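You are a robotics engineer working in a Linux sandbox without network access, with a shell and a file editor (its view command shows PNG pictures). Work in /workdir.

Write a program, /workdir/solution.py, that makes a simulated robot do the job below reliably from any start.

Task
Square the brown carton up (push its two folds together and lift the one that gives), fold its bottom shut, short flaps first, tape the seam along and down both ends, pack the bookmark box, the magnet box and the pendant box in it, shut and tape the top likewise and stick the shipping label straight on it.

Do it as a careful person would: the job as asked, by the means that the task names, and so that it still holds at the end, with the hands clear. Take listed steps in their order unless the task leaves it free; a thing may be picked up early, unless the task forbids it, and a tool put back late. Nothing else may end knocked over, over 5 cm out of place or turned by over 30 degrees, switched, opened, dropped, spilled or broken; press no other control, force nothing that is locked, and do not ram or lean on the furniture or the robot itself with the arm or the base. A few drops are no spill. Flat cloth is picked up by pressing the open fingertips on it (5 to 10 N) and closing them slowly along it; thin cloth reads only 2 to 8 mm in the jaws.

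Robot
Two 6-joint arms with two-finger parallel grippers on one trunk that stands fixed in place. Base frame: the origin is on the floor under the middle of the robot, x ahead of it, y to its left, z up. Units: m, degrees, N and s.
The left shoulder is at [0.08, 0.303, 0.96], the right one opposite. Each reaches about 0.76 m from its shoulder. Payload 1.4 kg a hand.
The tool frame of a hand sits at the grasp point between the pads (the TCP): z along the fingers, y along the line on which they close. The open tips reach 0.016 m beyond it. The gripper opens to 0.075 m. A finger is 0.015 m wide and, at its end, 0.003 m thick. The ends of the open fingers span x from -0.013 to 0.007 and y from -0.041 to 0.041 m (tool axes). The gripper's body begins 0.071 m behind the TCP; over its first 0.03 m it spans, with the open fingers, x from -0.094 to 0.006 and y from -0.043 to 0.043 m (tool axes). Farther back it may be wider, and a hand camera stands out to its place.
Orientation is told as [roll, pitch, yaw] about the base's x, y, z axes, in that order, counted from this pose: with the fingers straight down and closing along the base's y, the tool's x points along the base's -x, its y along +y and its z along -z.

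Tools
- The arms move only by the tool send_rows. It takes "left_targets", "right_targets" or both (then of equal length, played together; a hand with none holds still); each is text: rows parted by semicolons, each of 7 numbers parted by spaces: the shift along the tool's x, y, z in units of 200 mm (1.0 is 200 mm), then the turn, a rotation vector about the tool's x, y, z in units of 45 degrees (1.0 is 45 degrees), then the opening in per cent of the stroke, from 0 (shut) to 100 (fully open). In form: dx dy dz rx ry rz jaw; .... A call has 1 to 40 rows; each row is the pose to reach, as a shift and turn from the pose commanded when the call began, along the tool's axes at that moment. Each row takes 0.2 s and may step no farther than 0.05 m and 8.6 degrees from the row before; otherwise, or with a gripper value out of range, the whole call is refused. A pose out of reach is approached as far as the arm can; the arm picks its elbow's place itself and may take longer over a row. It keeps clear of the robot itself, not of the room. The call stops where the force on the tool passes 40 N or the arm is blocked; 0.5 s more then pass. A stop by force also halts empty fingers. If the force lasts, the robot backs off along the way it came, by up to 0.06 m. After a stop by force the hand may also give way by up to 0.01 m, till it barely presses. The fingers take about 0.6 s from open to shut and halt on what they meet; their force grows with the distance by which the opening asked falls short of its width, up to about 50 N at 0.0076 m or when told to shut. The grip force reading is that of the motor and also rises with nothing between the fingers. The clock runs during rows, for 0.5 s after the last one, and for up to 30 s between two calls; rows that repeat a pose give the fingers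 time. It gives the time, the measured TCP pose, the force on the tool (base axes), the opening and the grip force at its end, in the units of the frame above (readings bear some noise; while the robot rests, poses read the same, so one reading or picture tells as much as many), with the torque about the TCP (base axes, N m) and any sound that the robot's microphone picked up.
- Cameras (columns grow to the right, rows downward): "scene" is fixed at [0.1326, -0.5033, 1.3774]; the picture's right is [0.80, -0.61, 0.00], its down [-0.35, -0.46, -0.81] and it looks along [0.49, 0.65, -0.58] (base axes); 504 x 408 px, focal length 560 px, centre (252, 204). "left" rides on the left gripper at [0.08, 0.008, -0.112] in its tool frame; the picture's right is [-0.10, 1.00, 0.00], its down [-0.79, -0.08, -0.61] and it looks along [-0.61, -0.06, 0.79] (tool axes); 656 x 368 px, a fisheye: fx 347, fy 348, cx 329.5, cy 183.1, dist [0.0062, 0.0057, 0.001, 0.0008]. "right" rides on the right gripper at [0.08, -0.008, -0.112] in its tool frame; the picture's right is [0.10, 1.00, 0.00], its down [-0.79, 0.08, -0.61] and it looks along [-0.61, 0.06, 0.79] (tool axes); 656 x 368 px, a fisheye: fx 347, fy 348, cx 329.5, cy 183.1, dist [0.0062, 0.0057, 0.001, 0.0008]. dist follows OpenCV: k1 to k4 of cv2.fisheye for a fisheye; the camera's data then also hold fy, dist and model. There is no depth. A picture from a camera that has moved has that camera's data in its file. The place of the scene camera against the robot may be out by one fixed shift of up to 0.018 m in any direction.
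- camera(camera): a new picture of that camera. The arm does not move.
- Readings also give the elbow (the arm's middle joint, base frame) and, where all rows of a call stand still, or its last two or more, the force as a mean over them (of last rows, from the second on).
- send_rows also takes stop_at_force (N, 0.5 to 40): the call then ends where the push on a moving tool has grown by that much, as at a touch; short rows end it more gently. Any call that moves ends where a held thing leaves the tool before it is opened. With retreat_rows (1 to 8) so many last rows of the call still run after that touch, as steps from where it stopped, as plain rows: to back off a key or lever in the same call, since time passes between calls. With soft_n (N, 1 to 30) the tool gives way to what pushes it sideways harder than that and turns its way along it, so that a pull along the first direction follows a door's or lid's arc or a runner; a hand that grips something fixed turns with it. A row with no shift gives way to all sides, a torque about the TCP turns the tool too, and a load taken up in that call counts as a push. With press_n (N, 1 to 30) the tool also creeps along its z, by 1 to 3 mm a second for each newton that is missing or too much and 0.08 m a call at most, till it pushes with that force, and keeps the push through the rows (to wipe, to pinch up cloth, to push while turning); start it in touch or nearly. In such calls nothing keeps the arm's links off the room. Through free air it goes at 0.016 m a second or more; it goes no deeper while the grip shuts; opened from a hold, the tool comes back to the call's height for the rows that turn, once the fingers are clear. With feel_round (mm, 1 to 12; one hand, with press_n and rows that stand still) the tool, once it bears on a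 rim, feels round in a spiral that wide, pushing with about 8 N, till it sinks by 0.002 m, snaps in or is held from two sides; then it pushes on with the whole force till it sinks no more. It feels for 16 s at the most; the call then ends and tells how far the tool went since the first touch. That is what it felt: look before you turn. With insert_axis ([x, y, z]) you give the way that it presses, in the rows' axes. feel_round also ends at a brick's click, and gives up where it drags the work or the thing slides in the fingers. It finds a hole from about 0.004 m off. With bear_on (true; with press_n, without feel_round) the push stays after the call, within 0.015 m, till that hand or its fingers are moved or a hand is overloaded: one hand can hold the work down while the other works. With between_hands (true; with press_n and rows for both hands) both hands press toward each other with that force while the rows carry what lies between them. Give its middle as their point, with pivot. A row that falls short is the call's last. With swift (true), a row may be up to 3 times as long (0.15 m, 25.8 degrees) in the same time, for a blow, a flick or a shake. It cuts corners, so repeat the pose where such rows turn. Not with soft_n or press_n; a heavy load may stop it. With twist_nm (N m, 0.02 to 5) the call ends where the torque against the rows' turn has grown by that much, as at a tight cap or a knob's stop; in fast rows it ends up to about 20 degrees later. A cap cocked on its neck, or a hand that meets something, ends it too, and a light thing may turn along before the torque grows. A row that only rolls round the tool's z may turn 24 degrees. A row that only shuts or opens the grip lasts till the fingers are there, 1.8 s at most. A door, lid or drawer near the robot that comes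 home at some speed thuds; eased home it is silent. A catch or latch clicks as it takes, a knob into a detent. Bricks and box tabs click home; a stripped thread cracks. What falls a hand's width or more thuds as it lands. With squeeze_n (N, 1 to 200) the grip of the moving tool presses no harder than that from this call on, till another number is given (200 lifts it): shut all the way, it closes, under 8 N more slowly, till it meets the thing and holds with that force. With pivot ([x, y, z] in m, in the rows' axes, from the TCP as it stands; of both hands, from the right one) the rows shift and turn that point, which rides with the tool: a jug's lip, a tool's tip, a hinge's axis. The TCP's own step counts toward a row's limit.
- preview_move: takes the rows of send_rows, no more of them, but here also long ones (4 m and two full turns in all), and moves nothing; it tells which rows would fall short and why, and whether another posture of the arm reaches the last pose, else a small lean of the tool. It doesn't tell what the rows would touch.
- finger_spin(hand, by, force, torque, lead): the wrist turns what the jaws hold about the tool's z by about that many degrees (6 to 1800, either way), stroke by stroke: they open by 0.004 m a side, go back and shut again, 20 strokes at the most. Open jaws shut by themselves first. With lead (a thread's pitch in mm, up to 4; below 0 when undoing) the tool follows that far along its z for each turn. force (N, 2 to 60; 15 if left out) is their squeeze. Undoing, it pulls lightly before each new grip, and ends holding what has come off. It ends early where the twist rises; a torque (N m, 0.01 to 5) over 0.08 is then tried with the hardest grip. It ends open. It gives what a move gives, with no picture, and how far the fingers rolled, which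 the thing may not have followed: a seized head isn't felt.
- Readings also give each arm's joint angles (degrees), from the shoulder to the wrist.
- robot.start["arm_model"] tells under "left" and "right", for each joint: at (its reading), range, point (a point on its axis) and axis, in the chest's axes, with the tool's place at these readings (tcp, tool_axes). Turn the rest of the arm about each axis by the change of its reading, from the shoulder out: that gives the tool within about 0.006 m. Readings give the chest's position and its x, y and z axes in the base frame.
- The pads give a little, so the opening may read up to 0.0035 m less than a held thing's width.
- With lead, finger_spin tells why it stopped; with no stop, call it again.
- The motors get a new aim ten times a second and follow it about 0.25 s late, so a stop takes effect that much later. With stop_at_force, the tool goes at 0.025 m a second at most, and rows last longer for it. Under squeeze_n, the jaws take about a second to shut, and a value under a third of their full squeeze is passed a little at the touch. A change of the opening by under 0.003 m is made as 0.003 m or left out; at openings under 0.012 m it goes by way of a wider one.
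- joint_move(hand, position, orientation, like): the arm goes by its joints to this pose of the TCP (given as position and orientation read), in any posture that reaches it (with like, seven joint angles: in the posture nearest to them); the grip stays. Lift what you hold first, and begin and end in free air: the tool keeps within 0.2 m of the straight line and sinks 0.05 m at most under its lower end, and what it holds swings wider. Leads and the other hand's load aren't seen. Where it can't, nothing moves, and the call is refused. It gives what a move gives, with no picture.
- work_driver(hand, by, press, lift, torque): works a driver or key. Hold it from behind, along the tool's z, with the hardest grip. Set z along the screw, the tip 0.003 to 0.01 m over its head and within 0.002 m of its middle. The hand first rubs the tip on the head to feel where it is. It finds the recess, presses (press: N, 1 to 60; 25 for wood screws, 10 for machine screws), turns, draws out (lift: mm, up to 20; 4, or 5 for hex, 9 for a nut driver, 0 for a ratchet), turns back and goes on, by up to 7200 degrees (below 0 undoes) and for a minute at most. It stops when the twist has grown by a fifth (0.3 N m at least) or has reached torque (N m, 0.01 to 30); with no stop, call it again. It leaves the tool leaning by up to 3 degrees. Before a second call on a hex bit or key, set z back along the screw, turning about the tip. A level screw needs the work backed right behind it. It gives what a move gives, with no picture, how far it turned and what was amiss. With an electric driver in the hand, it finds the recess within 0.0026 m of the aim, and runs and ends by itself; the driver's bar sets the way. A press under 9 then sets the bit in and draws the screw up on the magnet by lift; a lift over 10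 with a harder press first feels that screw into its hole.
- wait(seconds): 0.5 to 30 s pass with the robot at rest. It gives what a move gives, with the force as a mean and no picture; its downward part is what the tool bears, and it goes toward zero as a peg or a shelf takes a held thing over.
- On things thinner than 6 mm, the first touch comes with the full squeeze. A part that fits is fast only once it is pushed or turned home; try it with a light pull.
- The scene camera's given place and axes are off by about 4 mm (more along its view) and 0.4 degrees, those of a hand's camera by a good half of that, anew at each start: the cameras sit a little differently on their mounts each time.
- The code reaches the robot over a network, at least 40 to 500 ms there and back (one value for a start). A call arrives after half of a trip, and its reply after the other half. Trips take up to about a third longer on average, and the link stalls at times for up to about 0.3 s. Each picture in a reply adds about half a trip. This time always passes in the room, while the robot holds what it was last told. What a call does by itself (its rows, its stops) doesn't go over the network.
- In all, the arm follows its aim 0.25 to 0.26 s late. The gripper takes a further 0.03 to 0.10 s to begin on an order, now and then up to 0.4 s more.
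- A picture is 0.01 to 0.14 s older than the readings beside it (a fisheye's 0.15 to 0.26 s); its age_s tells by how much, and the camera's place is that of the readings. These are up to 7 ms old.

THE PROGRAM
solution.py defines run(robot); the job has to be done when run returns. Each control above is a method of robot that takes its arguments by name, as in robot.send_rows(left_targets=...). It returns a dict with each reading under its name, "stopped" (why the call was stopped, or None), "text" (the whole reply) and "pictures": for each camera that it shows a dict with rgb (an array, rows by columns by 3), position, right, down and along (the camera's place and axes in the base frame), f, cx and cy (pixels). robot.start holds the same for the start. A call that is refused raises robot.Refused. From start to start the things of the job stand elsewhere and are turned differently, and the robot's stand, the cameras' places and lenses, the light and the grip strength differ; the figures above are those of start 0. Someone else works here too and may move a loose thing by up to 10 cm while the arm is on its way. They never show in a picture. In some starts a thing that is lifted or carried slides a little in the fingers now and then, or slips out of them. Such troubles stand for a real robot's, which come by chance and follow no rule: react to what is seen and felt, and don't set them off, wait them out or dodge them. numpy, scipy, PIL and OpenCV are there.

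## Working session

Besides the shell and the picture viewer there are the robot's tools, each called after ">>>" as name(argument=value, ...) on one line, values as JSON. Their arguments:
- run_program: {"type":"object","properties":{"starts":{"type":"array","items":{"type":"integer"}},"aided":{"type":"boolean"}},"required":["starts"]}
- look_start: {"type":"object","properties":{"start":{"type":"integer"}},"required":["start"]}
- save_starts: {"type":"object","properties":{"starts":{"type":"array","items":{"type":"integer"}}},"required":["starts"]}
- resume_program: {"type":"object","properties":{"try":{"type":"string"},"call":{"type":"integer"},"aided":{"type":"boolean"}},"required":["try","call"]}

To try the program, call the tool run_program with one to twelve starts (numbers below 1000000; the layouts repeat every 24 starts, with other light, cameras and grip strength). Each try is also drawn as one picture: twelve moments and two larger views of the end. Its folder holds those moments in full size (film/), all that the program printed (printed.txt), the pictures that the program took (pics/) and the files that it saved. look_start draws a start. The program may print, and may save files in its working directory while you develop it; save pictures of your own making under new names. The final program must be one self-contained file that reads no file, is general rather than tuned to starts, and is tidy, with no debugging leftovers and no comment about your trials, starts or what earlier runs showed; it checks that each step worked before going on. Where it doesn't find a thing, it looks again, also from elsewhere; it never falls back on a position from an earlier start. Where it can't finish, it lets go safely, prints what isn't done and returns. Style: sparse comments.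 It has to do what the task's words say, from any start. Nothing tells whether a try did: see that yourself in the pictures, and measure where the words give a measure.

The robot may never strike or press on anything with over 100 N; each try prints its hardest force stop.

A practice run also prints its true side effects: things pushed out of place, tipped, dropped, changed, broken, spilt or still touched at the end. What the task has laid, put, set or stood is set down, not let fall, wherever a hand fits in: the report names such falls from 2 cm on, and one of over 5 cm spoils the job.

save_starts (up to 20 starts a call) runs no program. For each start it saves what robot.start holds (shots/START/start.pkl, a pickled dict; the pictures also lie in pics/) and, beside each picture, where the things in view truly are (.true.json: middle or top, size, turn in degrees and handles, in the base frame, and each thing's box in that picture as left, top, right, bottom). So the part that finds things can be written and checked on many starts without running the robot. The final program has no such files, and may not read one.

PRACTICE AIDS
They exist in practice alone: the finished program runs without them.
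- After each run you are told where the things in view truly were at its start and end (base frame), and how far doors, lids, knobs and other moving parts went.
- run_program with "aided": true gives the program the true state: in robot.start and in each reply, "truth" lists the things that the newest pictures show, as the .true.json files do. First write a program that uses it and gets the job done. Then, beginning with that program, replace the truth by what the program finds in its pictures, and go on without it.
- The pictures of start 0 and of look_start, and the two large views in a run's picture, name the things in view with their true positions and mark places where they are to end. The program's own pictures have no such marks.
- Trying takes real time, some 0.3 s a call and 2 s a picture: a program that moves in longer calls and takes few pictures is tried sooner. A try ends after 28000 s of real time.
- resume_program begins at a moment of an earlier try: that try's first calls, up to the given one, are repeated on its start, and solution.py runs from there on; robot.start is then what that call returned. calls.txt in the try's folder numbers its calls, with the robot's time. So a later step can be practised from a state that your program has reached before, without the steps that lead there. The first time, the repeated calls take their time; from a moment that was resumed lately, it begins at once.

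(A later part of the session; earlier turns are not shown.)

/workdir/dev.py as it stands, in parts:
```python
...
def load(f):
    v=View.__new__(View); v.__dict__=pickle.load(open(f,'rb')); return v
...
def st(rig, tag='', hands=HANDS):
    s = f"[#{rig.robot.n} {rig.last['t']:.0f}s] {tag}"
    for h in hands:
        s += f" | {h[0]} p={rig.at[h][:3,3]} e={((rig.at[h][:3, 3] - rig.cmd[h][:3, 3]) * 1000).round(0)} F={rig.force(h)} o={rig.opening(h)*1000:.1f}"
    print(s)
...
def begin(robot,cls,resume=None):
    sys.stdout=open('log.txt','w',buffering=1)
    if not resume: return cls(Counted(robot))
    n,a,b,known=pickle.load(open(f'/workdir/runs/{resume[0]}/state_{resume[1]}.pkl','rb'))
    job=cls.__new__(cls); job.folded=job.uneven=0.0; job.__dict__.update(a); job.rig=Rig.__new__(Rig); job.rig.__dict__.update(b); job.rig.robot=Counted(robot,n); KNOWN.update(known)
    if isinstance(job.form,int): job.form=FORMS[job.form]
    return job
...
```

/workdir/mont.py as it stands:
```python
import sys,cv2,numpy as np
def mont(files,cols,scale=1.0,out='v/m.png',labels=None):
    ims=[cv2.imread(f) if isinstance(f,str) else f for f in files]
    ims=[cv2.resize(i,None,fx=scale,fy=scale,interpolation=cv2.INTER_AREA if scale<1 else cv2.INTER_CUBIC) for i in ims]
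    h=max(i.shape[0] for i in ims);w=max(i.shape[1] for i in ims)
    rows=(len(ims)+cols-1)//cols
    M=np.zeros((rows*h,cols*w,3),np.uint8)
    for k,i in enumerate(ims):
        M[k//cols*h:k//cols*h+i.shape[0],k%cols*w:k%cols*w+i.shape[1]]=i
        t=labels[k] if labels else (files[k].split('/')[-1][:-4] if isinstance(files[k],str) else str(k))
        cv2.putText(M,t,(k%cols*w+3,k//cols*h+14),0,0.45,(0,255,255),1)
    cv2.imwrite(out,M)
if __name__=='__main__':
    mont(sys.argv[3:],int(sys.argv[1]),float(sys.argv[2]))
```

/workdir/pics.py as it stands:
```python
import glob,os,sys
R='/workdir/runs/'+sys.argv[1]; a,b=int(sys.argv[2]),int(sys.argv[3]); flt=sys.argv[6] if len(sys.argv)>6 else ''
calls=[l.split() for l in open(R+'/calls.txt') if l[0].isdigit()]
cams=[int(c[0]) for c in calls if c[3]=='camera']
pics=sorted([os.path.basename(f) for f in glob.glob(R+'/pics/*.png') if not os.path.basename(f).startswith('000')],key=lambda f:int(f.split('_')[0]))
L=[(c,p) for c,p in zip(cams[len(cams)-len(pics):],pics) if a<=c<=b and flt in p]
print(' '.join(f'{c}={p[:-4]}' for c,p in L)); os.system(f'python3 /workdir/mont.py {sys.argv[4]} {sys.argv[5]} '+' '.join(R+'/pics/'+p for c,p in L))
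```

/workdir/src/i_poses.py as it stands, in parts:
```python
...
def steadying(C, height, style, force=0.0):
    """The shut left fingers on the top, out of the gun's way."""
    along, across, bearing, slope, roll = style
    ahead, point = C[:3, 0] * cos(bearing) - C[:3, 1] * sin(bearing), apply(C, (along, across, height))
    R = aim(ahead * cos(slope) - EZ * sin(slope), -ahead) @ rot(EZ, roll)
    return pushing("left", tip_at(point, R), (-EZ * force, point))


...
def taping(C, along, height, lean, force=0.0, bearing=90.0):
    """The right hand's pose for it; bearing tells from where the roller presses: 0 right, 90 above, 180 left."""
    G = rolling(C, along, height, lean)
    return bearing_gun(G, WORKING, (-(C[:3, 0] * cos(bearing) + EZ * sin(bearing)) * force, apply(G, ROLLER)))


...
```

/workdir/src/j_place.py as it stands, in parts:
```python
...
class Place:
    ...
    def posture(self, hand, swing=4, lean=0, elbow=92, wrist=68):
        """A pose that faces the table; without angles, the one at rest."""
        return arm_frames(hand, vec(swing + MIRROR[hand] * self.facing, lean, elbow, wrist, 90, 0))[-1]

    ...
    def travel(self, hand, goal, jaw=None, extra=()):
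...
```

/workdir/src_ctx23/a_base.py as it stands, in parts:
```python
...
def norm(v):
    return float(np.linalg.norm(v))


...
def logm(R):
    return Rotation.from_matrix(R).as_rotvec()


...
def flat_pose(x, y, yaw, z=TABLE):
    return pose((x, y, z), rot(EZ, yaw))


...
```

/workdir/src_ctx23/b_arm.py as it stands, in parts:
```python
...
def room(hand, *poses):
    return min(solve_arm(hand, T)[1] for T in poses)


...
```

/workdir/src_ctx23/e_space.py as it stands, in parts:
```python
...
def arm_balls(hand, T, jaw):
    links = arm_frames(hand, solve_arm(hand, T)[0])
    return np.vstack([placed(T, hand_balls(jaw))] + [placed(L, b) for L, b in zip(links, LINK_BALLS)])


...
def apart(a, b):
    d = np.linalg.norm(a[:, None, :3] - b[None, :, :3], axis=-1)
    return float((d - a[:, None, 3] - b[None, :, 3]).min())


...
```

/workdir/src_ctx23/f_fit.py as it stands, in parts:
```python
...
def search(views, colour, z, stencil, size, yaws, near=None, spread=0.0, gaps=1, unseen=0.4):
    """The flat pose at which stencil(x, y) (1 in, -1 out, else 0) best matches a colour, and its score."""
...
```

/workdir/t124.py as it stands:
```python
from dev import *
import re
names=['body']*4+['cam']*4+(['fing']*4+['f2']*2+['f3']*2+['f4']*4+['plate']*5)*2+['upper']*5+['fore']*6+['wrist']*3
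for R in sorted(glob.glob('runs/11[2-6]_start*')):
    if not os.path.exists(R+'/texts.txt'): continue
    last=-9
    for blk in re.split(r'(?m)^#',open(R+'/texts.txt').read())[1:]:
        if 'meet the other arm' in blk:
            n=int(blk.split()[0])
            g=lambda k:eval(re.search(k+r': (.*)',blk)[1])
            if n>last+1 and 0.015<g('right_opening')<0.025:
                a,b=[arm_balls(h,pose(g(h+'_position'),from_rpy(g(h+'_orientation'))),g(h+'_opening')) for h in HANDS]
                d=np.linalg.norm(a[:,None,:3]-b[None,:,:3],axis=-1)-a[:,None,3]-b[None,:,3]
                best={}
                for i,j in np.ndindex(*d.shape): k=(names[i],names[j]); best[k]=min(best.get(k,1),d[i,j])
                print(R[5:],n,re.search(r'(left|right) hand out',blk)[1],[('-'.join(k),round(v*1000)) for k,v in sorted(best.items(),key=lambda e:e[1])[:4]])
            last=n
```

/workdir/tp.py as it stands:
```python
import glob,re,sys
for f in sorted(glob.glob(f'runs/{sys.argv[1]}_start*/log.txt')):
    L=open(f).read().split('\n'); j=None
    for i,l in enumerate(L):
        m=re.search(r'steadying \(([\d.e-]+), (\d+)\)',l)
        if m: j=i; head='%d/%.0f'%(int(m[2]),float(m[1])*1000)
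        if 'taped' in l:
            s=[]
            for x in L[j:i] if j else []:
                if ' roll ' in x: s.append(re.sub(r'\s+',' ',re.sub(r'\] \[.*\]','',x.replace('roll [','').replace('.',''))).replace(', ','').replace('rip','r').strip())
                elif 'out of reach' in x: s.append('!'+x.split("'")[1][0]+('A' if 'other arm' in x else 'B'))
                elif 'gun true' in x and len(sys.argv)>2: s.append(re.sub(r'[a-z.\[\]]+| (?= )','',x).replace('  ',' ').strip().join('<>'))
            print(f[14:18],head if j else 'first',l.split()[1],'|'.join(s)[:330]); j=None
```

```bash
cd /workdir && sed -i "s/elif 'out of reach' in x:/elif 'hand out of reach' in x:/" tp.py; sed -i "s/'runs\/11\[2-6\]_start\*'/'runs\/119_start*'/" t124.py; python3 t124.py | cut -c1-140 | head -16; grep -h "steadying" runs/119_start1270/log.txt runs/119_start1318/log.txt runs/116_start1{150,246,222}/log.txt| cut -c1-100; grep -n "def find_box" -B42 -A34 src/g_things.py
```

```text
119_start1270 621 left [('fore-fore', 19), ('upper-wrist', 21), ('cam-cam', 34), ('upper-fore', 43)]
119_start1270 623 right [('fore-fore', 19), ('upper-wrist', 20), ('cam-cam', 34), ('upper-fore', 43)]
119_start1270 627 right [('fore-fore', 19), ('upper-wrist', 20), ('cam-cam', 34), ('upper-fore', 43)]
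119_start1270 771 left [('upper-wrist', 15), ('fore-fore', 19), ('cam-cam', 36), ('upper-fore', 41)]
119_start1270 773 right [('upper-wrist', 15), ('fore-fore', 19), ('cam-cam', 36), ('upper-fore', 41)]
119_start1270 777 right [('upper-wrist', 15), ('fore-fore', 19), ('cam-cam', 36), ('upper-fore', 41)]
119_start1270 869 right [('upper-wrist', 15), ('fore-fore', 18), ('upper-fore', 42), ('cam-cam', 42)]
119_start1270 873 right [('upper-wrist', 15), ('fore-fore', 18), ('upper-fore', 42), ('cam-cam', 42)]
119_start1270 1007 left [('upper-wrist', 18), ('fore-fore', 21), ('upper-fore', 44), ('fore-wrist', 49)]
119_start1270 1009 right [('upper-wrist', 18), ('fore-fore', 21), ('upper-fore', 44), ('fore-wrist', 49)]
119_start1270 1013 right [('upper-wrist', 18), ('fore-fore', 21), ('upper-fore', 44), ('fore-wrist', 49)]
119_start1294 547 right [('upper-wrist', 12), ('fore-fore', 20), ('cam-cam', 37), ('upper-fore', 39)]
119_start1294 551 right [('upper-wrist', 12), ('fore-fore', 20), ('cam-cam', 37), ('upper-fore', 39)]
119_start1294 681 right [('upper-wrist', 16), ('fore-fore', 19), ('cam-cam', 37), ('upper-fore', 41)]
119_start1294 685 right [('upper-wrist', 16), ('fore-fore', 19), ('cam-cam', 37), ('upper-fore', 41)]
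119_start1294 777 right [('upper-wrist', 21), ('fore-fore', 21), ('upper-fore', 45), ('cam-cam', 47)]
   steadying (0.011582422089632512, 86) [ -0.032  -0.034 -40.173  51.826 -21.452]
   steadying (0.004558612650072061, 80) [ -0.006  -0.043 -12.686  49.925 -40.312]
   steadying (0.005374476026293678, 80) [ -0.003  -0.045 -12.197  49.432 -36.471]
   steadying (0.005545380259029168, 80) [ -0.002  -0.044 -14.115  49.536 -38.814]
   steadying (0.006338461630035013, 80) [ -0.004  -0.051 -13.652  52.024 -53.845]
   steadying (0.013454456671249271, 86) [ -0.019  -0.052 -22.685  49.824 -24.832]
   steadying (0.013336194582666053, 86) [ -0.018  -0.054 -21.87   47.512 -25.3  ]
   steadying (0.009161051381510084, 80) [ -0.004  -0.046 -10.14   51.619 -43.151]
   steadying (0.006157847494517684, 80) [ -0.005  -0.045 -11.097  49.91  -43.584]
   steadying (0.006404824733263678, 80) [ -0.005  -0.046  -9.977  49.517 -42.575]
   steadying (0.0054576786022619206, 80) [  0.001  -0.046 -12.087  48.746 -46.641]
   steadying (0.02651735602682465, 86) [ -0.022  -0.04  -28.003  48.2   -35.963]
   steadying (0.016571175510802696, 80) [ -0.032  -0.045 -16.744  45.236   9.701]
   steadying (0.014771003859068807, 68) [ -0.021  -0.054 -17.532  50.741 -34.134]
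   steadying (0.025902783699912255, 86) [ -0.011  -0.047 -22.852  45.041 -45.61 ]
   steadying (0.026453565507201213, 86) [ -0.022  -0.047 -24.923  48.181 -42.583]
   steadying (0.015599664172338035, 74) [ -0.019  -0.05  -13.824  45.855 -25.125]
   steadying (0.025494368298851298, 86) [ -0.017  -0.043 -23.568  46.329 -30.529]
   steadying (0.017668927065135117, 74) [ -0.024  -0.052 -15.28   51.612 -38.662]
29-
30-
31-def sharpest(views, point, count=3):
32-    """The views that see a point and its surroundings from nearest and steepest."""
33-    ring = point + np.array([(0, 0, 0)] + [(0.05 * cos(a), 0.05 * sin(a), 0) for a in range(0, 360, 45)])
34-
35-    def merit(view):
36-        ray = view.T[:3, 3] - point
37-        return (1 - sample(view.hidden, view.project(ring), 1.0).mean()) ** 3 * ray[2] / norm(ray) ** 2
38-
39-    return sorted(views, key=merit, reverse=True)[:count]
40-
41-
42-def pixels(view, T, length):
43-    return int(np.clip(view.f[0] * length / norm(view.T[:3, 3] - T[:3, 3]), 3, 31))
44-
45-
46-def spot_flat(views, near=None, spread=0.0):
47-    middle = (FOLD_A + FOLD_B) / 2
48-    yaws = np.arange(-177, -15, 3) if near is None else around(near, 12, 2)
49-    T, score = search(views, "brown", TABLE + 0.01, lambda x, y: rectangle(x, y, (FOLD_B - middle, FLAP_END), 0.03),
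50-                      0.26, yaws, None if near is None else apply(near, (middle, 0, 0)), spread)
51-    return T @ pose((-middle, 0, 0)) if score > 0.25 else None
52-
53-
54-def find_flat(views):
55-    T = spot_flat(views)
56-    if T is not None:
57-        T, share = refine(views, [v.field("warm") for v in views], FLAT_RIMS, T)
58-        return T if share > 0.45 else None
59-
60-
61-def box_field(view, colour, T):
62-    """A box's pixels: those of about its colour, and its print, which is brighter than the table round it."""
63-    ring = view.project(apply(T, [(r * cos(a), r * sin(a), 0) for r in (0.07, 0.1) for a in range(0, 360, 10)]))
64-    grey = (sample(view.saturation, ring) < 0.15) & (sample(view.hidden, ring, 1.0) < 0.01)
65-    table = np.median(sample(view.light, ring)[grey] if grey.any() else view.light)
66-    vivid = (np.abs(wrap(view.hue - HUES[colour][0])) < 40) * (view.saturation / HUES[colour][2] - 0.25) / 0.6
67-    close = cv2.distanceTransform((vivid < 0.4).astype(np.uint8), cv2.DIST_L2, 3) < 2 * pixels(view, T, 0.009)
68-    return filled(np.clip(np.maximum(vivid, close * (view.light - table - 0.15) / 0.3), 0, 1), pixels(view, T, 0.01))
69-
70-
71:def find_box(views, name, near=None, spread=0.14):
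72-    colour, size = BOXES[name]
73-    T, score = search(views, colour, TABLE + size[2] * 0.8, lambda x, y: rectangle(x, y, size / 2), size[0] / 2 + 0.04,
74-                      np.arange(0, 90 if size[0] == size[1] else 180, 6), near, spread, 7, 0.1)
75-    if score < 0.18:
76-        return None
77-    views = sharpest(views, T[:3, 3])
78-    top = size * np.array([(x, y, 1) for x in np.linspace(-0.45, 0.45, 12) for y in np.linspace(-0.45, 0.45, 12)])
79-    starts = [vec(0, 0, yaw) for yaw in ((0, -30, 30) if size[0] == size[1] else (0,))]
80-    for some in (views, views[:1])[:len(views)]:
81-        fields = [box_field(v, colour, T) for v in some]
82-        covers = [coverage(v, f, 2) for v, f in zip(some, fields)]
83-        x = highest(climb(lambda x: sum(c(apply(slid(T, x), size * CORNERS)) for c in covers), x, np.diag([3, 3, 2])) for x in starts)[1]
84-        found, share = refine(some, fields, cuboid(size * (-0.5, -0.5, 0), size * (0.5, 0.5, 1), 0.004), slid(T, x), (6, 4, 3))
85-        hued = sample(some[0].field(colour, 5), some[0].project(apply(found, top))).mean()
86-        print(f"      box {name} {len(some)} {score:.2f} {x} {share:.2f} {hued:.2f}")  # DEBUG
87-        if share > 0.45 and hued > 0.05:
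88-            return found
89-    return None
90-
91-
92-INSIDE = np.array([(x, y, 0.035) for x in np.linspace(-0.1, 0.1, 21) for y in np.linspace(-0.065, 0.065, 14)])
93-
94-
95-def box_area(view, name, C):
96-    """How much of a box's colour shows inside the carton, as a share of the box's top."""
97-    colour, size = BOXES[name]
98-    area = sample(view.field(colour, 9), view.project(apply(C, INSIDE))).sum() * 1e-4
99-    print(f"      inside {name} {area / (size[0] * size[1]):.2f}")  # DEBUG
100-    return area / (size[0] * size[1])
101-
102-
103-def disc(x, y, radius, *levels):
104-    return np.array([(x + radius * cos(a), y + radius * sin(a), z) for a in range(0, 360, 20) for z in levels])
105-
```

```bash
cd /workdir && sed -n 1,8p src/g_things.py; sed -n 1,69p src/k_boxes.py; sed -n 120,256p src/k_boxes.py
```

```text
# ---------------------------------------------------------------- the things and how they are found

BOXES = {"bookmark": ("purple", vec(0.15, 0.045, 0.022)), "magnet": ("teal", vec(0.1, 0.052, 0.03)),
         "pendant": ("yellow", vec(0.054, 0.054, 0.034))}
CORNERS = np.array(list(itertools.product((-0.5, 0, 0.5), (-0.5, 0.5), (0, 1))))
LABEL_HALF, FEEDER_TOP = vec(0.057, 0.038), 0.075
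HALF_L, HALF_W = 0.1135, 0.0785
FOLD_A, FOLD_B, FLAP_END = -0.11, 0.26, 0.126
# ---------------------------------------------------------------- moving the boxes

GENTLY = {"stop_at_force": 14}
PACKING_LEANS = (-7, 0, -14)
ALL_LEANS = (0, 12, -12, 24, -24, 36, 44, 50)


def box_jaw(name):
    return min(STROKE, BOXES[name][1][1] + 0.024)


def turns(name):
    return range(0, 360, 90 if name == "pendant" else 180)


def grasps(name, leans=ALL_LEANS):
    """Grasps (turn, lean, offset) of a box, the plainest first."""
    offsets = (0.0, -0.03, 0.03) if name == "bookmark" else (0.0,)
    return [(turn + twist, lean, offset) for twist in (0, -7, 7) for offset in offsets for lean in leans for turn in turns(name)]


class Boxes(Place):
    def ease(self, name, T, blocks, hand, grasp):
        H = T @ box_grasp(name, *grasp)
        value = self.slack(hand, [H, up(H, 0.05)], blocks, box_jaw(name))
        return value if value < 0 else min(value, room(hand, self.rig.corrected(hand, H, -1)) * 0.002)

    def graspable(self, name, T, blocks, need=0.011, leans=ALL_LEANS):
        return any(self.ease(name, T, blocks, h, grasp) > need for grasp in grasps(name, leans) for h in HANDS)

    def packable(self, name, T, blocks, need=0.011):
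        """The right hand's grasp with which a box at T can go into the carton, or None."""
        options = [(turn, lean, PACKING_OFFSET) for lean in PACKING_LEANS for turn in turns(name)]
        grasp, value = first_good(options, lambda grasp: self.ease(name, T, blocks, "right", grasp), 0.011)
        return grasp if value > need else None

    def spot_test(self, name, keep_out, suits):
        """Whether a box may be left at a place: free, suitable, and in no other box's way."""
        blocks, balls = self.blocks(name), box_balls(name)
        others = [(rival, T, self.blocks(name, rival)) for rival, T in self.boxes.items() if rival != name]
        others = [entry for entry in others if self.graspable(*entry)]

        def test(S):
            there, here = placed(S, balls), [lying(S, BOXES[name][1])]
            return (self.on_table(S[:3, 3]) > 0.04 and beside(there, blocks) > 0.02 and beside(there, keep_out) > 0.008
                    and suits(S) and all(self.graspable(rival, T, rest + here) for rival, T, rest in others))

        return test

    def carry(self, name, keep_out, suits):
        """Lift a box to the nearest place that suits; tells whether there is one."""
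        T, blocks, test = self.boxes[name], self.blocks(name), self.spot_test(name, keep_out, suits)
        ways = {}
        for need in (0.009, 0.004):
            for hand, grasp in itertools.product(HANDS, grasps(name)):
                if (hand, grasp[1]) not in ways and self.ease(name, T, blocks, hand, grasp) > need:
                    ways[hand, grasp[1]] = grasp
        spots = [self.spot(x, y, yaw) for x in np.arange(0.26, 0.62 - 0.2 * sin(self.facing), 0.025) for y in np.arange(-0.6, self.wall, 0.025)
                 for yaw in range(0, turns(name)[1], 15)]
        for S in filter(test, sorted(spots, key=lambda S: norm(S[:3, 3] - T[:3, 3]))) if ways else ():
            for ((hand, _), grasp), turn in itertools.product(ways.items(), turns(name)):
                across = self.form is not None and hand == "left" and S[1, 3] < self.station[1, 3]
                if not across and self.ease(name, S, blocks, hand, (turn, *grasp[1:])) > 0.008:
                    self.rest(other(hand))
                    if self.pick(name, hand, grasp):
                        self.set_down(hand, name, S, S @ box_grasp(name, turn, *grasp[1:]))
                    return True
        return False

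        self.boxes[name] = flat_pose(*new[:2, 3], heading(old[:3, 0]) + turn)
        return norm(new[:3, 3] - old[:3, 3]) < 0.015 and abs(turn) < 9

    def sidestep(self, name, hand, H):
        """How far the box lies to the side of a leaning grasp, as the hand sees it in that posture."""
        B, (colour, size) = self.boxes[name], BOXES[name]
        T = tip_at(apply(B, EZ * size[2] / 2), H[:3, :3], (-0.02, 0, 0.085))
        if self.slack(hand, [T], self.blocks(), box_jaw(name), self.partner(hand)) < 0.006:
            return 0.0
        self.travel(hand, T, jaw=box_jaw(name))
        view = self.snapshot(hand)
        cover = coverage(view, box_field(view, colour, B), 2)
        value, step = highest((cover(apply(B, size * CORNERS) + H[:3, 1] * s), s) for s in np.arange(-0.02, 0.021, 0.002))
        print("      sidestep", value, step)  # DEBUG
        return step * (value > 50)

    def pick(self, name, hand, grasp):
        rig = self.rig
        if not self.locate(name, hand, self.boxes[name] @ box_grasp(name, *grasp)):
            return False
        H = self.boxes[name] @ box_grasp(name, *grasp)
        if self.ease(name, self.boxes[name], self.blocks(name), hand, grasp) < 0.002:
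            return False
        if grasp[1] > 20:
            H = H @ pose(EY * self.sidestep(name, hand, H))
        self.travel(hand, up(H, 0.05), jaw=box_jaw(name))
        stop = rig.move(speed=0.05, hold=1, options=GENTLY, **{hand: H})
        st(rig, f"pick {name} {grasp}", [hand])  # DEBUG
        if not stop and rig.at[hand][2, 3] < H[2, 3] + 0.008:
            if abs(rig.grip(hand, 10) - BOXES[name][1][1]) < 0.006:
                self.load[hand] = placed(inv(box_grasp(name, *grasp)), box_balls(name))
                self.carried = (hand, name, self.boxes.pop(name), H)
                rig.move(speed=0.06, hold=1, **{hand: up(H, 0.04)})
                return True
        rig.release(hand, box_jaw(name))
        rig.move(**{hand: up(H, 0.06)})
        return False

    def set_down(self, hand, name, place, H):
        rig = self.rig
        self.travel(hand, up(H, 0.04))
        rig.move(speed=0.05, hold=1, options=GENTLY, **{hand: H})
        rig.release(hand, box_jaw(name))
        self.load[hand], self.carried, self.boxes[name] = None, None, place
        rig.move(**{hand: up(H, 0.06)})

    def clear_table(self, keep_out):
        """Move the boxes that lie in the way, or that the carton would hide, to where they can be fetched later."""
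        standing = Block(up(self.station, OPEN.height / 2), OPEN.half + 0.008)

        def improve(name):
            T, now, later = self.boxes[name], self.blocks(name), self.blocks(name, "carton") + [standing]
            if beside(placed(T, box_balls(name)), keep_out) > 0 and self.graspable(name, T, later, 0.008):
                return False
            return (self.carry(name, keep_out, lambda S: S[1, 3] < self.station[1, 3] and self.packable(name, S, later))
                    or self.carry(name, keep_out + [self.staging()], lambda S: self.graspable(name, S, later))
                    or self.carry(name, keep_out, lambda S: self.graspable(name, S, later))
                    or self.nudge_box(name, keep_out, lambda S: self.graspable(name, S, later))
                    or not self.graspable(name, T, now, 0.004) and self.nudge_box(name, [], lambda S: self.graspable(name, S, now)))

        for _ in range(10):
            if not any(map(improve, list(self.boxes))):
                break

    def staging(self):
        """Where the left hand passes boxes to the right one."""
        return Block(self.station @ pose((-0.2, -0.06, 0)), (0.1, 0.11, 0.05))

    def make_way(self, name):
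        """Move a box that lies beside the named one or where that is to be passed on."""
        zones = [self.staging(), lying(self.boxes[name], BOXES[name][1] + 0.08)]
        for rival, T in list(self.boxes.items()):
            if rival != name and beside(placed(T, box_balls(rival)), zones) < 0:
                blocks = self.blocks(rival, name)
                if any(self.carry(rival, some, lambda S: self.graspable(rival, S, blocks)) for some in (zones, zones[:1])
                       if beside(placed(T, box_balls(rival)), some) < 0):
                    return True
        return False

    def fetch(self, name):
        """Get a box into the right hand, by way of the table if need be; returns the grasp."""
        views = []
        for _ in range(12):
            T, blocks = self.boxes[name], self.blocks(name)
            grasp = self.packable(name, T, blocks, 0.004)

            def handy(S):
                return self.graspable(name, S, blocks, leans=ALL_LEANS[:3])

            if grasp:
                self.rest("left")
                if self.pick(name, "right", grasp):
                    return grasp
            elif not (self.carry(name, [], lambda S: self.packable(name, S, blocks)) or self.make_way(name)
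                      or not handy(T) and (self.carry(name, [], handy) or self.nudge_box(name, [], handy))
                      or not self.graspable(name, T, blocks) and self.nudge_box(name, [], lambda S: self.graspable(name, S, blocks))):
                if len(views) > 1:
                    break
                hand = HANDS[int(T[1, 3] < self.station[1, 3])]
                self.rest(other(hand))
                views += self.view_from(hand, T[:3, 3], avoid=views)
                self.boxes[name] = self.hunt(lambda views: find_box(views, name, T[:3, 3], 0.2), name + " box", T[:3, 3], views)
        raise Failed(f"the {name} box cannot be taken")

    def lies_inside(self, name):
        middle, views = apply(self.carton, (0, 0, 0.05)), []
        for _ in range(2):
            views += self.view_from("right", middle, (0.3, 0.36), (72, 90), avoid=views, show=apply(self.carton, INSIDE))
            if views and box_area(views[-1], name, self.carton) > 0.17:
                return True
        return False

    def pack(self, name):
        rig = self.rig
        for _ in range(3):
            if name not in self.boxes:
                break
            self.rest("left")
            self.measure("right")
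            lean = self.fetch(name)[1]
            way = packing_way(self.carton, name, lean)
            self.travel("right", way[0])
            try:
                stop = rig.move(right=way[1:], speed=0.05, turn=20, hold=1, options=GENTLY)
            except Slipped:
                stop = None
            st(rig, "seat", ["right"]); rig.look("right")  # DEBUG
            out = [T for T in way[::-1] if T[2, 3] > rig.at["right"][2, 3] + 0.005] or way[:1]
            if stop and rig.at["right"][2, 3] > way[-1][2, 3] + 0.012:
                rig.move(right=out, speed=0.06, turn=20)
                self.set_down(*self.carried)
            else:
                rig.release("right", BOXES[name][1][1] + 0.007)
                self.load["right"], self.carried = None, None
                rig.move(right=out, speed=0.06, turn=20)
        if name in self.boxes or not self.lies_inside(name):
            raise Failed(f"the {name} box does not go in")
```

```bash
cd /workdir && python3 - <<'E'
import glob,re
n=0
for f in sorted(glob.glob('runs/*_start*/log.txt')):
    t=open(f).read()
    if '-- 0 ' in t and '-- 7 ' in t: n+=1
    L=t.split('\n'); step=''
    for i,l in enumerate(L):
        if l.startswith('-- '): step=l.split()[1]
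        m=re.search(r'SLIPPED.*load (bookmark|magnet|pendant) \[(.*)\]',l)
        if m:
            rest='\n'.join(L[i+1:]); done=f'== {step} done' in rest
            print(f[5:-8],step,m[1],m[2].split()[-1],'ok' if done else 'FAIL '+str(set(re.findall(r'Failed:? (the [a-z ]+)',rest))))
print(n)
E
python3 pics.py 119_start1089 373 388 3 0.8
```

```text
109_start1023 9 pendant 0.94 ok
111_start1041 1 pendant 0.805 ok
111_start1041 7 bookmark 0.802 ok
111_start1041 7 bookmark 1.015 ok
111_start1049 8 magnet 1.033 ok
115_start1019 7 bookmark 0.802 ok
115_start1022 7 bookmark 0.948 ok
119_start1089 7 bookmark 0.988 FAIL {'the bookmark box is not to be seen', 'the bookmark box is not to be seen '}
119_start1342 8 magnet 0.808 ok
100
378=409_right 381=412_right 384=415_right 387=418_right
```

View /workdir/v/m.png

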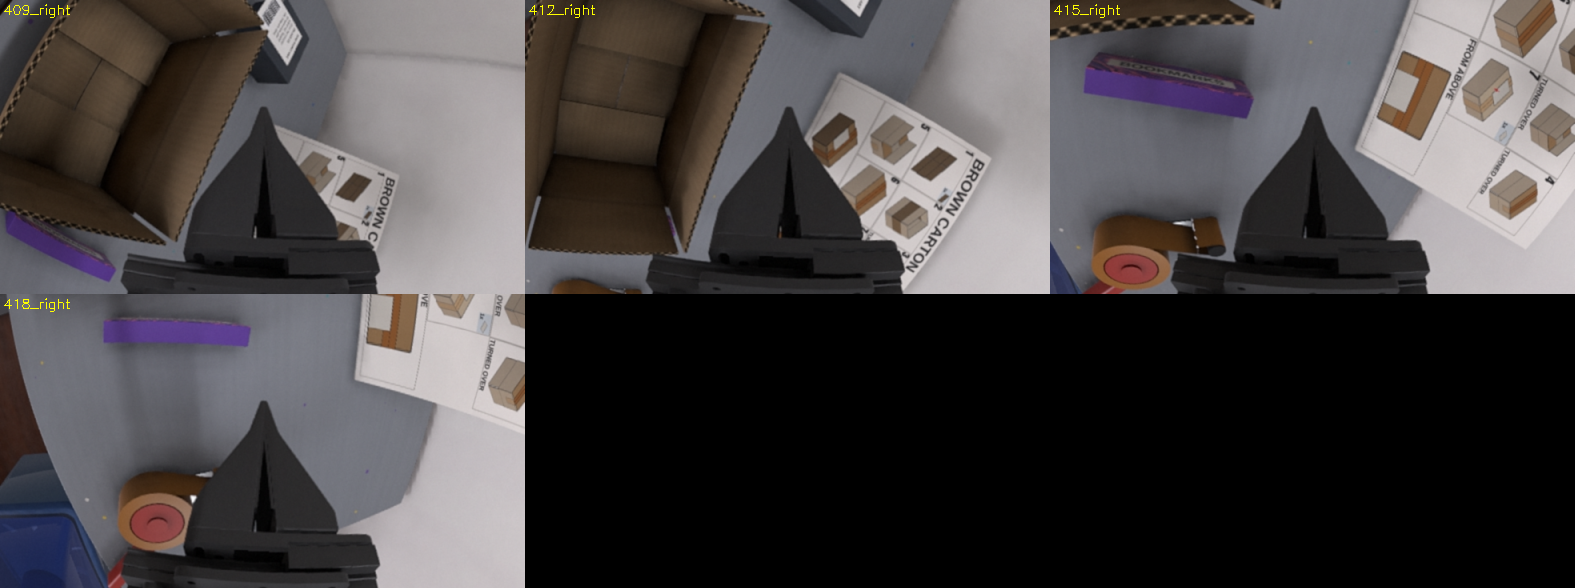

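```bash
cd /workdir && grep -n "def tip_gun" -A10 src/l_gun.py; grep -n "def widen" -A12 src/*.py | cut -d- -f3-; sed -n 1,62p src/m_job.py
```

```text
164:    def tip_gun(self):
165-        """Lay the gun that stands on its edge onto its plate, or onto its hub if only that side is free."""
166-        G, blocks = self.gun, self.blocks("gun")
167-
168-        def way(side, hand, bearing, tilt, face):
169-            point, push = apply(G, (*HUB[:2], 0.029 + 0.024 * side)) + EZ * 0.04, -side * G[:3, 2]
170-            R = pressing(point, bearing, tilt, face)[:3, :3]
171-            keys = ((-0.03, 0.05), (-0.03, -0.02), (-0.014, -0.02), (0.035, 0.015), (0.08, 0.015), (0.08, 0.05))
172-            return [tip_at(point + push * s + EZ * z, R) for s, z in keys]
173-
174-        def score(option):
src/j_place.py:272:    def widen(self):
        """The wall and the leaflet lie beyond all things, the wall over half a table from their middle."""
        middle = (self.gun[:3, 3] + self.label[:3, 3] + apply(self.carton, FLAT_BULK[0])) / 3
        corners = [apply(T, BOXES[name][1] * (a, b, 0)) for name, T in self.boxes.items() for a in (-0.5, 0.5) for b in (-0.5, 0.5)]
        leftmost = max(map(self.leftward, corners + [apply(self.label, (0, 0.06, 0))]))
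        self.wall = max(self.wall, leftmost + 0.07, self.leftward(middle) + 0.59)
        self.back = max(self.back, apply(inv(self.edge), corners)[:, 0].max() + 0.03)
# ---------------------------------------------------------------- the carton

def both(function):
    return {h: function(h) for h in HANDS}


class Job(Gun):
    def far_room(self, C, deck):
        """The room in the right arm's joints at the far flap."""
        poses = over_long_flap(C, "right", deck), on_long_flap(C, "right", deck, 0, off=0.015)
        return room("right", *[self.rig.corrected("right", T, -1) for T in poses])

    def choose_station(self):
        """The carton's place for folding, taping and packing."""
        fixed = self.blocks("carton", "gun", *BOXES)
        body = np.array([(x, y, 0.02, 0.001) for x in np.linspace(-HALF_L, HALF_L, 7) for y in np.linspace(-HALF_W, HALF_W, 5)])
        boxes = [lying(T, BOXES[name][1]) for name, T in self.boxes.items()]

        def score(C):
            deck, there = UPTURNED.height, placed(C, body)
            rooms = [room(h, on_short_flap(C, h, deck, 160, 4), on_long_flap(C, h, deck, 0, off=0.015)) for h in HANDS]
            rooms += [room("left", astride(C, deck + 0.08)), room("right", *packing_way(C, "bookmark", -7)), self.far_room(C, deck) / 2]
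            gun = placed(rolling(C, -0.145, 0.05, 86), GUN_BALLS)
            rim = self.on_table(there)
            need = min(min(rooms) * 0.002, max(rim, 0.012), beside(there, fixed) - 0.02, beside(gun, fixed), 0.02)
            return (need + 0.3 * min(beside(there, boxes) - 0.03, 0) + np.interp(rim, (-0.1, -0.025, 0.012, 0.06), (-0.1, -0.01, 0, 0.0015))
                    - 0.02 * norm(C[:2, 3] - (0.43, -0.13)))

        spots = [flat_pose(x, y, yaw) for x in np.arange(0.42, 0.5, 0.01) for y in np.arange(-0.23, -0.065, 0.01) for yaw in (-89, -85)]
        self.station, value = first_good(spots, score, 1)
        if value < -0.05:
            raise Failed("there is no place to work on the carton")

    def plan_sliding(self):
        """A pose of the flat carton in which both hands get at its folds, and their poses for sliding it there."""
        C, fixed = self.carton, self.blocks("carton", "gun", *BOXES)

        def score(F):
            return min(self.slack(h, [before_fold(F, h, z) for z in (0.008, 0.05)], fixed) for h in HANDS)

        def press_for(hand, places):
            options = [on_flat(hand, along, across, pitch) for pitch in (8, 16, 28, 40) for across in (-0.03, -0.07) for along in places]
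            return first_good(options, lambda press: self.slack(hand, [blend(C, F, s) @ press for s in (0, 0.5, 1)], fixed), 0.015)[0]

        if score(C) > 0.008:
            return C, {}
        F = first_good([blend(C, self.station @ pose((-0.03, 0.02, 0)), s) for s in (0.25, 0.4, 0.55, 0.7, 0.85, 1)], score, 0.02)[0]
        return F, {"left": press_for("left", (-0.04, 0.0)), "right": press_for("right", (0.19, 0.15))}

    def plan_squaring(self, C):
        """Choose where the raised carton is bent over; returns the room that the squaring takes."""
        fixed, ahead = self.blocks("carton", "gun", *BOXES), self.station @ pose((0, 0.036, 0))
        leaning = np.array([(x, y, z, 0.005) for x, z in ((-0.2, 0.09), (-0.11, 0.01), (0, 0.01)) for y in (-0.12, 0, 0.12)])

        def score(D):
            right = [at_fold(D, "right", *fold_at(86))] + [on_ridge(D, a, 6) for a in (88, 134)]
            return min(self.slack("right", right, fixed), self.slack("left", leaving_fold(D), fixed), beside(placed(D, leaning), fixed),
                       *[self.slack(h, [on_end(D, h, -0.034, HALF_W, 25, off=0.025)], BODY) for h in HANDS])

        within = sorted((C @ pose((s, 0, 0)) for s in np.arange(0.05, 0.111, 0.02)), key=lambda D: gap(D, ahead)[0])
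        D = self.bending = first_good([blend(D, ahead, s) for s in (0, 0.25, 0.5, 0.75, 1) for D in within], score, 0.012)[0]
        tube = D @ pose((0, -0.036, 0))
```

```bash
cd /workdir && cat > solution.py <<'E'
import sys; sys.path.insert(0,'/workdir')
from dev import *
def run(robot):
    job=begin(robot,Job); rig=job.rig; job.edge=flat_pose(0.3,0,0)
    C=flat_pose(0.44,-0.2,-90); deck=0.106
    job.travel('left',job.posture('left',-10,-25,85,55),jaw=0.0)
    job.travel('right',taping(C,-0.09,deck+0.03,68),jaw=0.022)
    job.travel('left',steadying(C,deck+0.1,vec(-0.04,-0.05,-15,55,-35)))
    st(rig); dice=np.random.default_rng(1); out=[]; t0=time.time()
    while len(out)<600 and time.time()-t0<200:
        C=flat_pose(*dice.uniform((0.42,-0.25,-97),(0.49,-0.19,-82))); lean=dice.uniform(50,88); deck=dice.choice((0.106,0.106,0.179))
        k=[(-0.09,deck+0.012,lean,7),(-0.11,deck+0.012,lean,6),(-0.132,deck,lean),(-0.125,deck-TAIL,lean,5.5,180)][dice.integers(4)]
        style=dice.uniform((-0.07,-0.06,-45,40,-80),(0.02,-0.03,15,70,30))
        P={'right':taping(C,*k),'left':steadying(C,deck,style,12)}
        if min(room(h,T) for h,T in P.items())<3: continue
        d=apart(arm_balls('left',P['left'],0),arm_balls('right',P['right'],0.022))
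        if not -0.01<d<0.035: continue
        args={}
        for h,T in P.items():
            D=inv(rig.asked[h])@T; r=' '.join('%.5f'%v for v in [*D[:3,3]/0.2,*np.degrees(logm(D[:3,:3]))/45,rig.jaw[h]/STROKE*100])
            args[h+'_targets']=(r if h=='right' else '0 0 0 0 0 0 0')+'; '+r
        try: txt=robot.preview_move(**args)['text']
        except Exception as e: txt='EXC '+str(e)
        out.append((P,txt))
        if len(out)<8: print(round(d*1000),txt[:300])
    pickle.dump(out,open('prev.pkl','wb')); print(len(out))
E
```

```text
(no output)
```

>>> run_program(starts=[1008], aided=true)

```text
start 1008: the program ran to its end; ended at 229 s after 603 calls; force stops 0; side effects: none; picture: runs/120_start1008/film.png
truly, at the start (base frame, m): brown carton middle [0.449, 0.169, 0.742], turned -68.0 degrees; bookmark box middle [0.506, 0.342, 0.751], turned -5.0 degrees; brown carton inside top [0.408, 0.152, 0.818], turned -68.0 degrees; magnet box middle [0.456, 0.446, 0.755], turned 106.0 degrees; pendant box middle [0.677, 0.143, 0.757], turned -54.0 degrees; shipping label middle [0.638, 0.317, 0.815], turned -88.0 degrees; brown carton back bottom flap middle [0.424, -0.004, 0.751], turned to 0.0 degrees (shut 90.0, open 0.0); brown carton front bottom flap middle [0.367, 0.135, 0.742], turned to 0.0 degrees (shut 90.0, open 0.0); brown carton right bottom flap middle [0.441, -0.035, 0.744], turned to -0.0 degrees (shut 90.0, open 0.0); brown carton left bottom flap middle [0.357, 0.169, 0.748], turned to 0.0 degrees (shut 90.0, open 0.0); brown carton back wall middle [0.506, 0.03, 0.751], turned to 178.0 degrees (shut 90.0, open 0.0); brown carton right wall middle [0.52, -0.003, 0.744], turned to 2.0 degrees (shut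 90.0, open 0.0); brown carton left wall middle [0.436, 0.201, 0.748], turned to 2.0 degrees (shut 90.0, open 0.0); brown carton left top flap middle [0.514, 0.234, 0.748], turned to 0.0 degrees (shut 90.0, open 0.0); brown carton back top flap middle [0.588, 0.064, 0.751], turned to 0.0 degrees (shut 90.0, open 0.0); brown carton front top flap middle [0.531, 0.203, 0.742], turned to 0.0 degrees (shut 90.0, open 0.0)
truly, at the end (base frame, m): brown carton middle [0.449, 0.169, 0.742], turned -68.0 degrees; bookmark box middle [0.506, 0.342, 0.751], turned -5.0 degrees; brown carton inside top [0.408, 0.152, 0.818], turned -68.0 degrees; magnet box middle [0.456, 0.446, 0.755], turned 106.0 degrees; pendant box middle [0.677, 0.143, 0.757], turned -54.0 degrees; shipping label middle [0.638, 0.317, 0.815], turned -88.0 degrees; brown carton back bottom flap middle [0.424, -0.004, 0.751], turned to 0.0 degrees (shut 90.0, open 0.0); brown carton back wall middle [0.506, 0.03, 0.751], turned to 178.0 degrees (shut 90.0, open 0.0); brown carton right bottom flap middle [0.441, -0.035, 0.744], turned to -0.0 degrees (shut 90.0, open 0.0); brown carton right wall middle [0.52, -0.003, 0.744], turned to 2.0 degrees (shut 90.0, open 0.0); brown carton front bottom flap middle [0.367, 0.135, 0.742], turned to 0.0 degrees (shut 90.0, open 0.0); brown carton back top flap middle [0.588, 0.064, 0.751], turned to 0.0 degrees (shut 90.0, open 0.0); brown carton left bottom flap middle [0.357, 0.169, 0.748], turned to 0.0 degrees (shut 90.0, open 0.0); brown carton left wall middle [0.436, 0.201, 0.748], turned to 2.0 degrees (shut 90.0, open 0.0); brown carton right top flap middle [0.598, 0.03, 0.744], turned to -0.0 degrees (shut 90.0, open 0.0); brown carton front top flap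 middle [0.531, 0.203, 0.742], turned to 0.0 degrees (shut 90.0, open 0.0)
truly, parts that move: brown carton back bottom flap turns from 90 (shut) to 0 (open) degrees: 0 at the start, 0 to 0 on the way, 0 at the end; brown carton front bottom flap turns from 90 (shut) to 0 (open) degrees: 0 at the start, 0 to 0 on the way, 0 at the end; brown carton right bottom flap turns from 90 (shut) to 0 (open) degrees: -0 at the start, -0 to -0 on the way, -0 at the end; brown carton left bottom flap turns from 90 (shut) to 0 (open) degrees: 0 at the start, 0 to 0 on the way, 0 at the end; brown carton back wall turns from 90 (shut) to 0 (open) degrees: 178 at the start, 178 to 178 on the way, 178 at the end; brown carton right wall turns from 90 (shut) to 0 (open) degrees: 2 at the start, 2 to 2 on the way, 2 at the end; brown carton left wall turns from 90 (shut) to 0 (open) degrees: 2 at the start, 2 to 2 on the way, 2 at the end; brown carton left top flap turns from 90 (shut) to 0 (open) degrees: 0 at the start, 0 to 0 on the way, 0 at the end
```

```bash
cd /workdir && cut -c1-300 runs/120_start1008/log.txt | head -30; tail -5 runs/120_start1008/printed.txt
```

```text
[#3 11s]  | l p=[ 0.385 -0.149  0.958] e=[-0.  1.  0.] F=[-4.   3.7 -1.4] o=0.0 | r p=[0.445 0.052 0.985] e=[-0.  1.  1.] F=[-0.2 -1.4  0.6] o=22.0
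31 every row is in reach
5 every row is in reach
22 every row is in reach
0 every row is in reach
-3 left hand would fall short: row 2 (row 2: the arm would meet the other arm; short by 0.047 m and 5.0 degrees; no clear posture reaches the last pose from here; it does with the tool turned by [-15.0, -1.0, -1.0] degrees about the base axes)
-2 left hand would fall short: row 2 (row 2: the arm would meet the other arm; short by 0.01 m and 2.0 degrees; no clear posture reaches the last pose from here; it does with the tool turned by [14.0, -1.0, 6.0] degrees about the base axes)
32 every row is in reach
600
```

```bash
cd /workdir && cat > t126.py <<'E'
from dev import *
import re
names=np.array(['body']*4+['cam']*4+(['fing']*4+['f2']*2+['f3']*2+['f4']*4+['plate']*5)*2+['upper']*5+['fore']*6+['wrist']*3)
D=pickle.load(open('runs/120_start1008/prev.pkl','rb'))
D=[(P,t) for P,t in D if 'right hand' not in t and ('every' in t or 'other arm' in t)]
def groups(P):
    a,b=arm_balls('left',P['left'],0),arm_balls('right',P['right'],0.022)
    d=np.linalg.norm(a[:,None,:3]-b[None,:,:3],axis=-1)-a[:,None,3]-b[None,:,3]
    return {(i,j):d[names==i][:,names==j].min()*1000 for i in set(names) for j in set(names)}
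G=[groups(P) for P,t in D]; ok=np.array(['every' in t for P,t in D]); print(len(D),ok.sum())
low={k:np.sort([g[k] for g,o in zip(G,ok) if o]) for k in G[0]}
for k in sorted(low,key=lambda k:low[k][0])[:9]: print(*k,low[k][[0,1,2,5,10,20,50]].round(0))
m=np.array([min(g.values()) for g in G])
for a in range(-10,35,5): s=(m>=a)&(m<a+5); print(a,s.sum(),(~ok[s]).sum())
for g,(P,t),o,mm in zip(G,D,ok,m):
    if not o and mm>6: print(re.search(r'short by (.*?) deg',t)[1],[('-'.join(k),round(v)) for k,v in sorted(g.items(),key=lambda e:e[1])[:4]])
E
python3 t126.py | cut -c1-150 | head -60
```

```text
536 352
cam cam [-10.  -9.  -8.  -8.  -6.  -3.   6.]
fore fore [-9. -8. -8. -7. -6. -3.  3.]
fore wrist [-8. -7. -6. -3. -2.  3. 13.]
upper wrist [-0.  1.  2.  4.  6. 11. 18.]
plate cam [ 8. 12. 13. 20. 23. 31. 40.]
cam fing [ 9. 16. 17. 20. 30. 40. 66.]
fore plate [ 9. 21. 25. 30. 40. 46. 57.]
wrist fing [11. 21. 30. 34. 39. 50. 66.]
upper fore [12. 13. 16. 21. 25. 33. 41.]
-10 97 66
-5 87 42
0 81 28
5 70 19
10 64 13
15 44 10
20 47 5
25 27 1
30 19 0
0.017 m and 2.0 [('fore-fore', 20), ('upper-fore', 24), ('cam-cam', 35), ('upper-wrist', 43)]
0.024 m and 4.0 [('upper-wrist', 9), ('cam-cam', 28), ('upper-fore', 36), ('fore-fore', 49)]
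0.029 m and 11.0 [('upper-fore', 18), ('upper-wrist', 22), ('fore-fore', 28), ('upper-body', 74)]
0.017 m and 3.0 [('fore-fore', 28), ('upper-fore', 34), ('upper-wrist', 38), ('cam-cam', 50)]
0.027 m and 3.0 [('fore-fore', 8), ('cam-cam', 28), ('plate-cam', 47), ('cam-fore', 55)]
0.015 m and 5.0 [('fore-fore', 22), ('upper-wrist', 24), ('upper-fore', 39), ('fore-wrist', 54)]
0.005 m and 2.0 [('fore-fore', 11), ('cam-cam', 17), ('cam-fing', 34), ('cam-plate', 40)]
0.029 m and 5.0 [('upper-wrist', 8), ('cam-cam', 29), ('upper-fore', 36), ('fore-fore', 40)]
0.122 m and 28.0 [('fore-fore', 7), ('plate-cam', 20), ('fing-cam', 43), ('cam-cam', 43)]
0.031 m and 11.0 [('fore-fore', 7), ('cam-cam', 11), ('upper-fore', 25), ('upper-wrist', 30)]
0.005 m and 1.0 [('cam-cam', 10), ('upper-wrist', 24), ('fore-fore', 38), ('upper-fore', 45)]
0.103 m and 29.0 [('plate-cam', 18), ('fore-fore', 24), ('cam-cam', 31), ('body-cam', 37)]
0.01 m and 2.0 [('fore-fore', 12), ('upper-fore', 15), ('fore-upper', 58), ('cam-fore', 68)]
0.004 m and 1.0 [('fore-fore', 14), ('cam-cam', 22), ('upper-wrist', 56), ('upper-fore', 64)]
0.039 m and 11.0 [('upper-wrist', 16), ('fore-fore', 24), ('upper-fore', 26), ('cam-cam', 45)]
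0.015 m and 3.0 [('fore-fore', 7), ('cam-cam', 14), ('upper-fore', 29), ('upper-wrist', 64)]
0.009 m and 3.0 [('fore-fore', 8), ('wrist-cam', 38), ('body-cam', 41), ('plate-cam', 60)]
0.015 m and 2.0 [('fore-fore', 19), ('upper-fore', 36), ('cam-cam', 37), ('upper-wrist', 45)]
0.011 m and 2.0 [('fore-fore', 13), ('upper-fore', 33), ('fore-upper', 57), ('cam-cam', 77)]
0.032 m and 4.0 [('fore-fore', 6), ('cam-cam', 51), ('upper-fore', 52), ('plate-cam', 57)]
0.011 m and 4.0 [('fore-fore', 19), ('cam-cam', 21), ('upper-fore', 41), ('upper-wrist', 41)]
0.013 m and 5.0 [('fore-fore', 15), ('upper-fore', 24), ('cam-cam', 38), ('cam-fing', 59)]
0.116 m and 10.0 [('fore-fore', 8), ('cam-cam', 28), ('wrist-cam', 44), ('body-cam', 46)]
0.122 m and 21.0 [('cam-cam', 21), ('fore-fore', 25), ('upper-wrist', 32), ('fore-wrist', 35)]
0.114 m and 55.0 [('plate-cam', 20), ('fore-fore', 25), ('body-cam', 36), ('f4-cam', 50)]
0.028 m and 4.0 [('upper-fore', 7), ('fore-fore', 17), ('upper-wrist', 38), ('cam-cam', 43)]
0.019 m and 4.0 [('fore-fore', 9), ('upper-fore', 36), ('upper-wrist', 57), ('fore-upper', 68)]
0.015 m and 7.0 [('fore-fore', 11), ('plate-cam', 61), ('fore-upper', 69), ('upper-fore', 69)]
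0.091 m and 12.0 [('fore-fore', 22), ('cam-cam', 23), ('plate-cam', 28), ('cam-fore', 39)]
0.027 m and 3.0 [('upper-wrist', 10), ('fore-fore', 14), ('upper-fore', 30), ('upper-body', 61)]
0.021 m and 7.0 [('fore-fore', 12), ('cam-cam', 32), ('cam-fing', 54), ('plate-cam', 62)]
0.041 m and 2.0 [('upper-fore', 15), ('fore-fore', 15), ('upper-wrist', 20), ('cam-cam', 56)]
0.011 m and 3.0 [('fore-fore', 10), ('upper-wrist', 26), ('upper-fore', 35), ('upper-body', 69)]
0.018 m and 8.0 [('fore-fore', 8), ('cam-cam', 32), ('upper-fore', 44), ('fore-upper', 54)]
0.006 m and 1.0 [('fore-fore', 8), ('upper-fore', 17), ('upper-wrist', 46), ('fore-upper', 62)]
0.006 m and 4.0 [('fore-fore', 9), ('plate-cam', 59), ('fore-upper', 69), ('body-cam', 72)]
0.036 m and 7.0 [('upper-wrist', 13), ('fore-fore', 19), ('upper-fore', 26), ('fore-wrist', 49)]
0.021 m and 1.0 [('fore-fore', 10), ('cam-cam', 46), ('upper-fore', 56), ('fore-upper', 57)]
0.008 m and 2.0 [('fore-fore', 11), ('plate-cam', 48), ('body-cam', 59), ('wrist-cam', 61)]
0.019 m and 1.0 [('fore-fore', 7), ('cam-cam', 36), ('upper-fore', 37), ('fore-upper', 68)]
0.01 m and 1.0 [('fore-fore', 10), ('upper-fore', 29), ('cam-cam', 54), ('fore-upper', 63)]
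```

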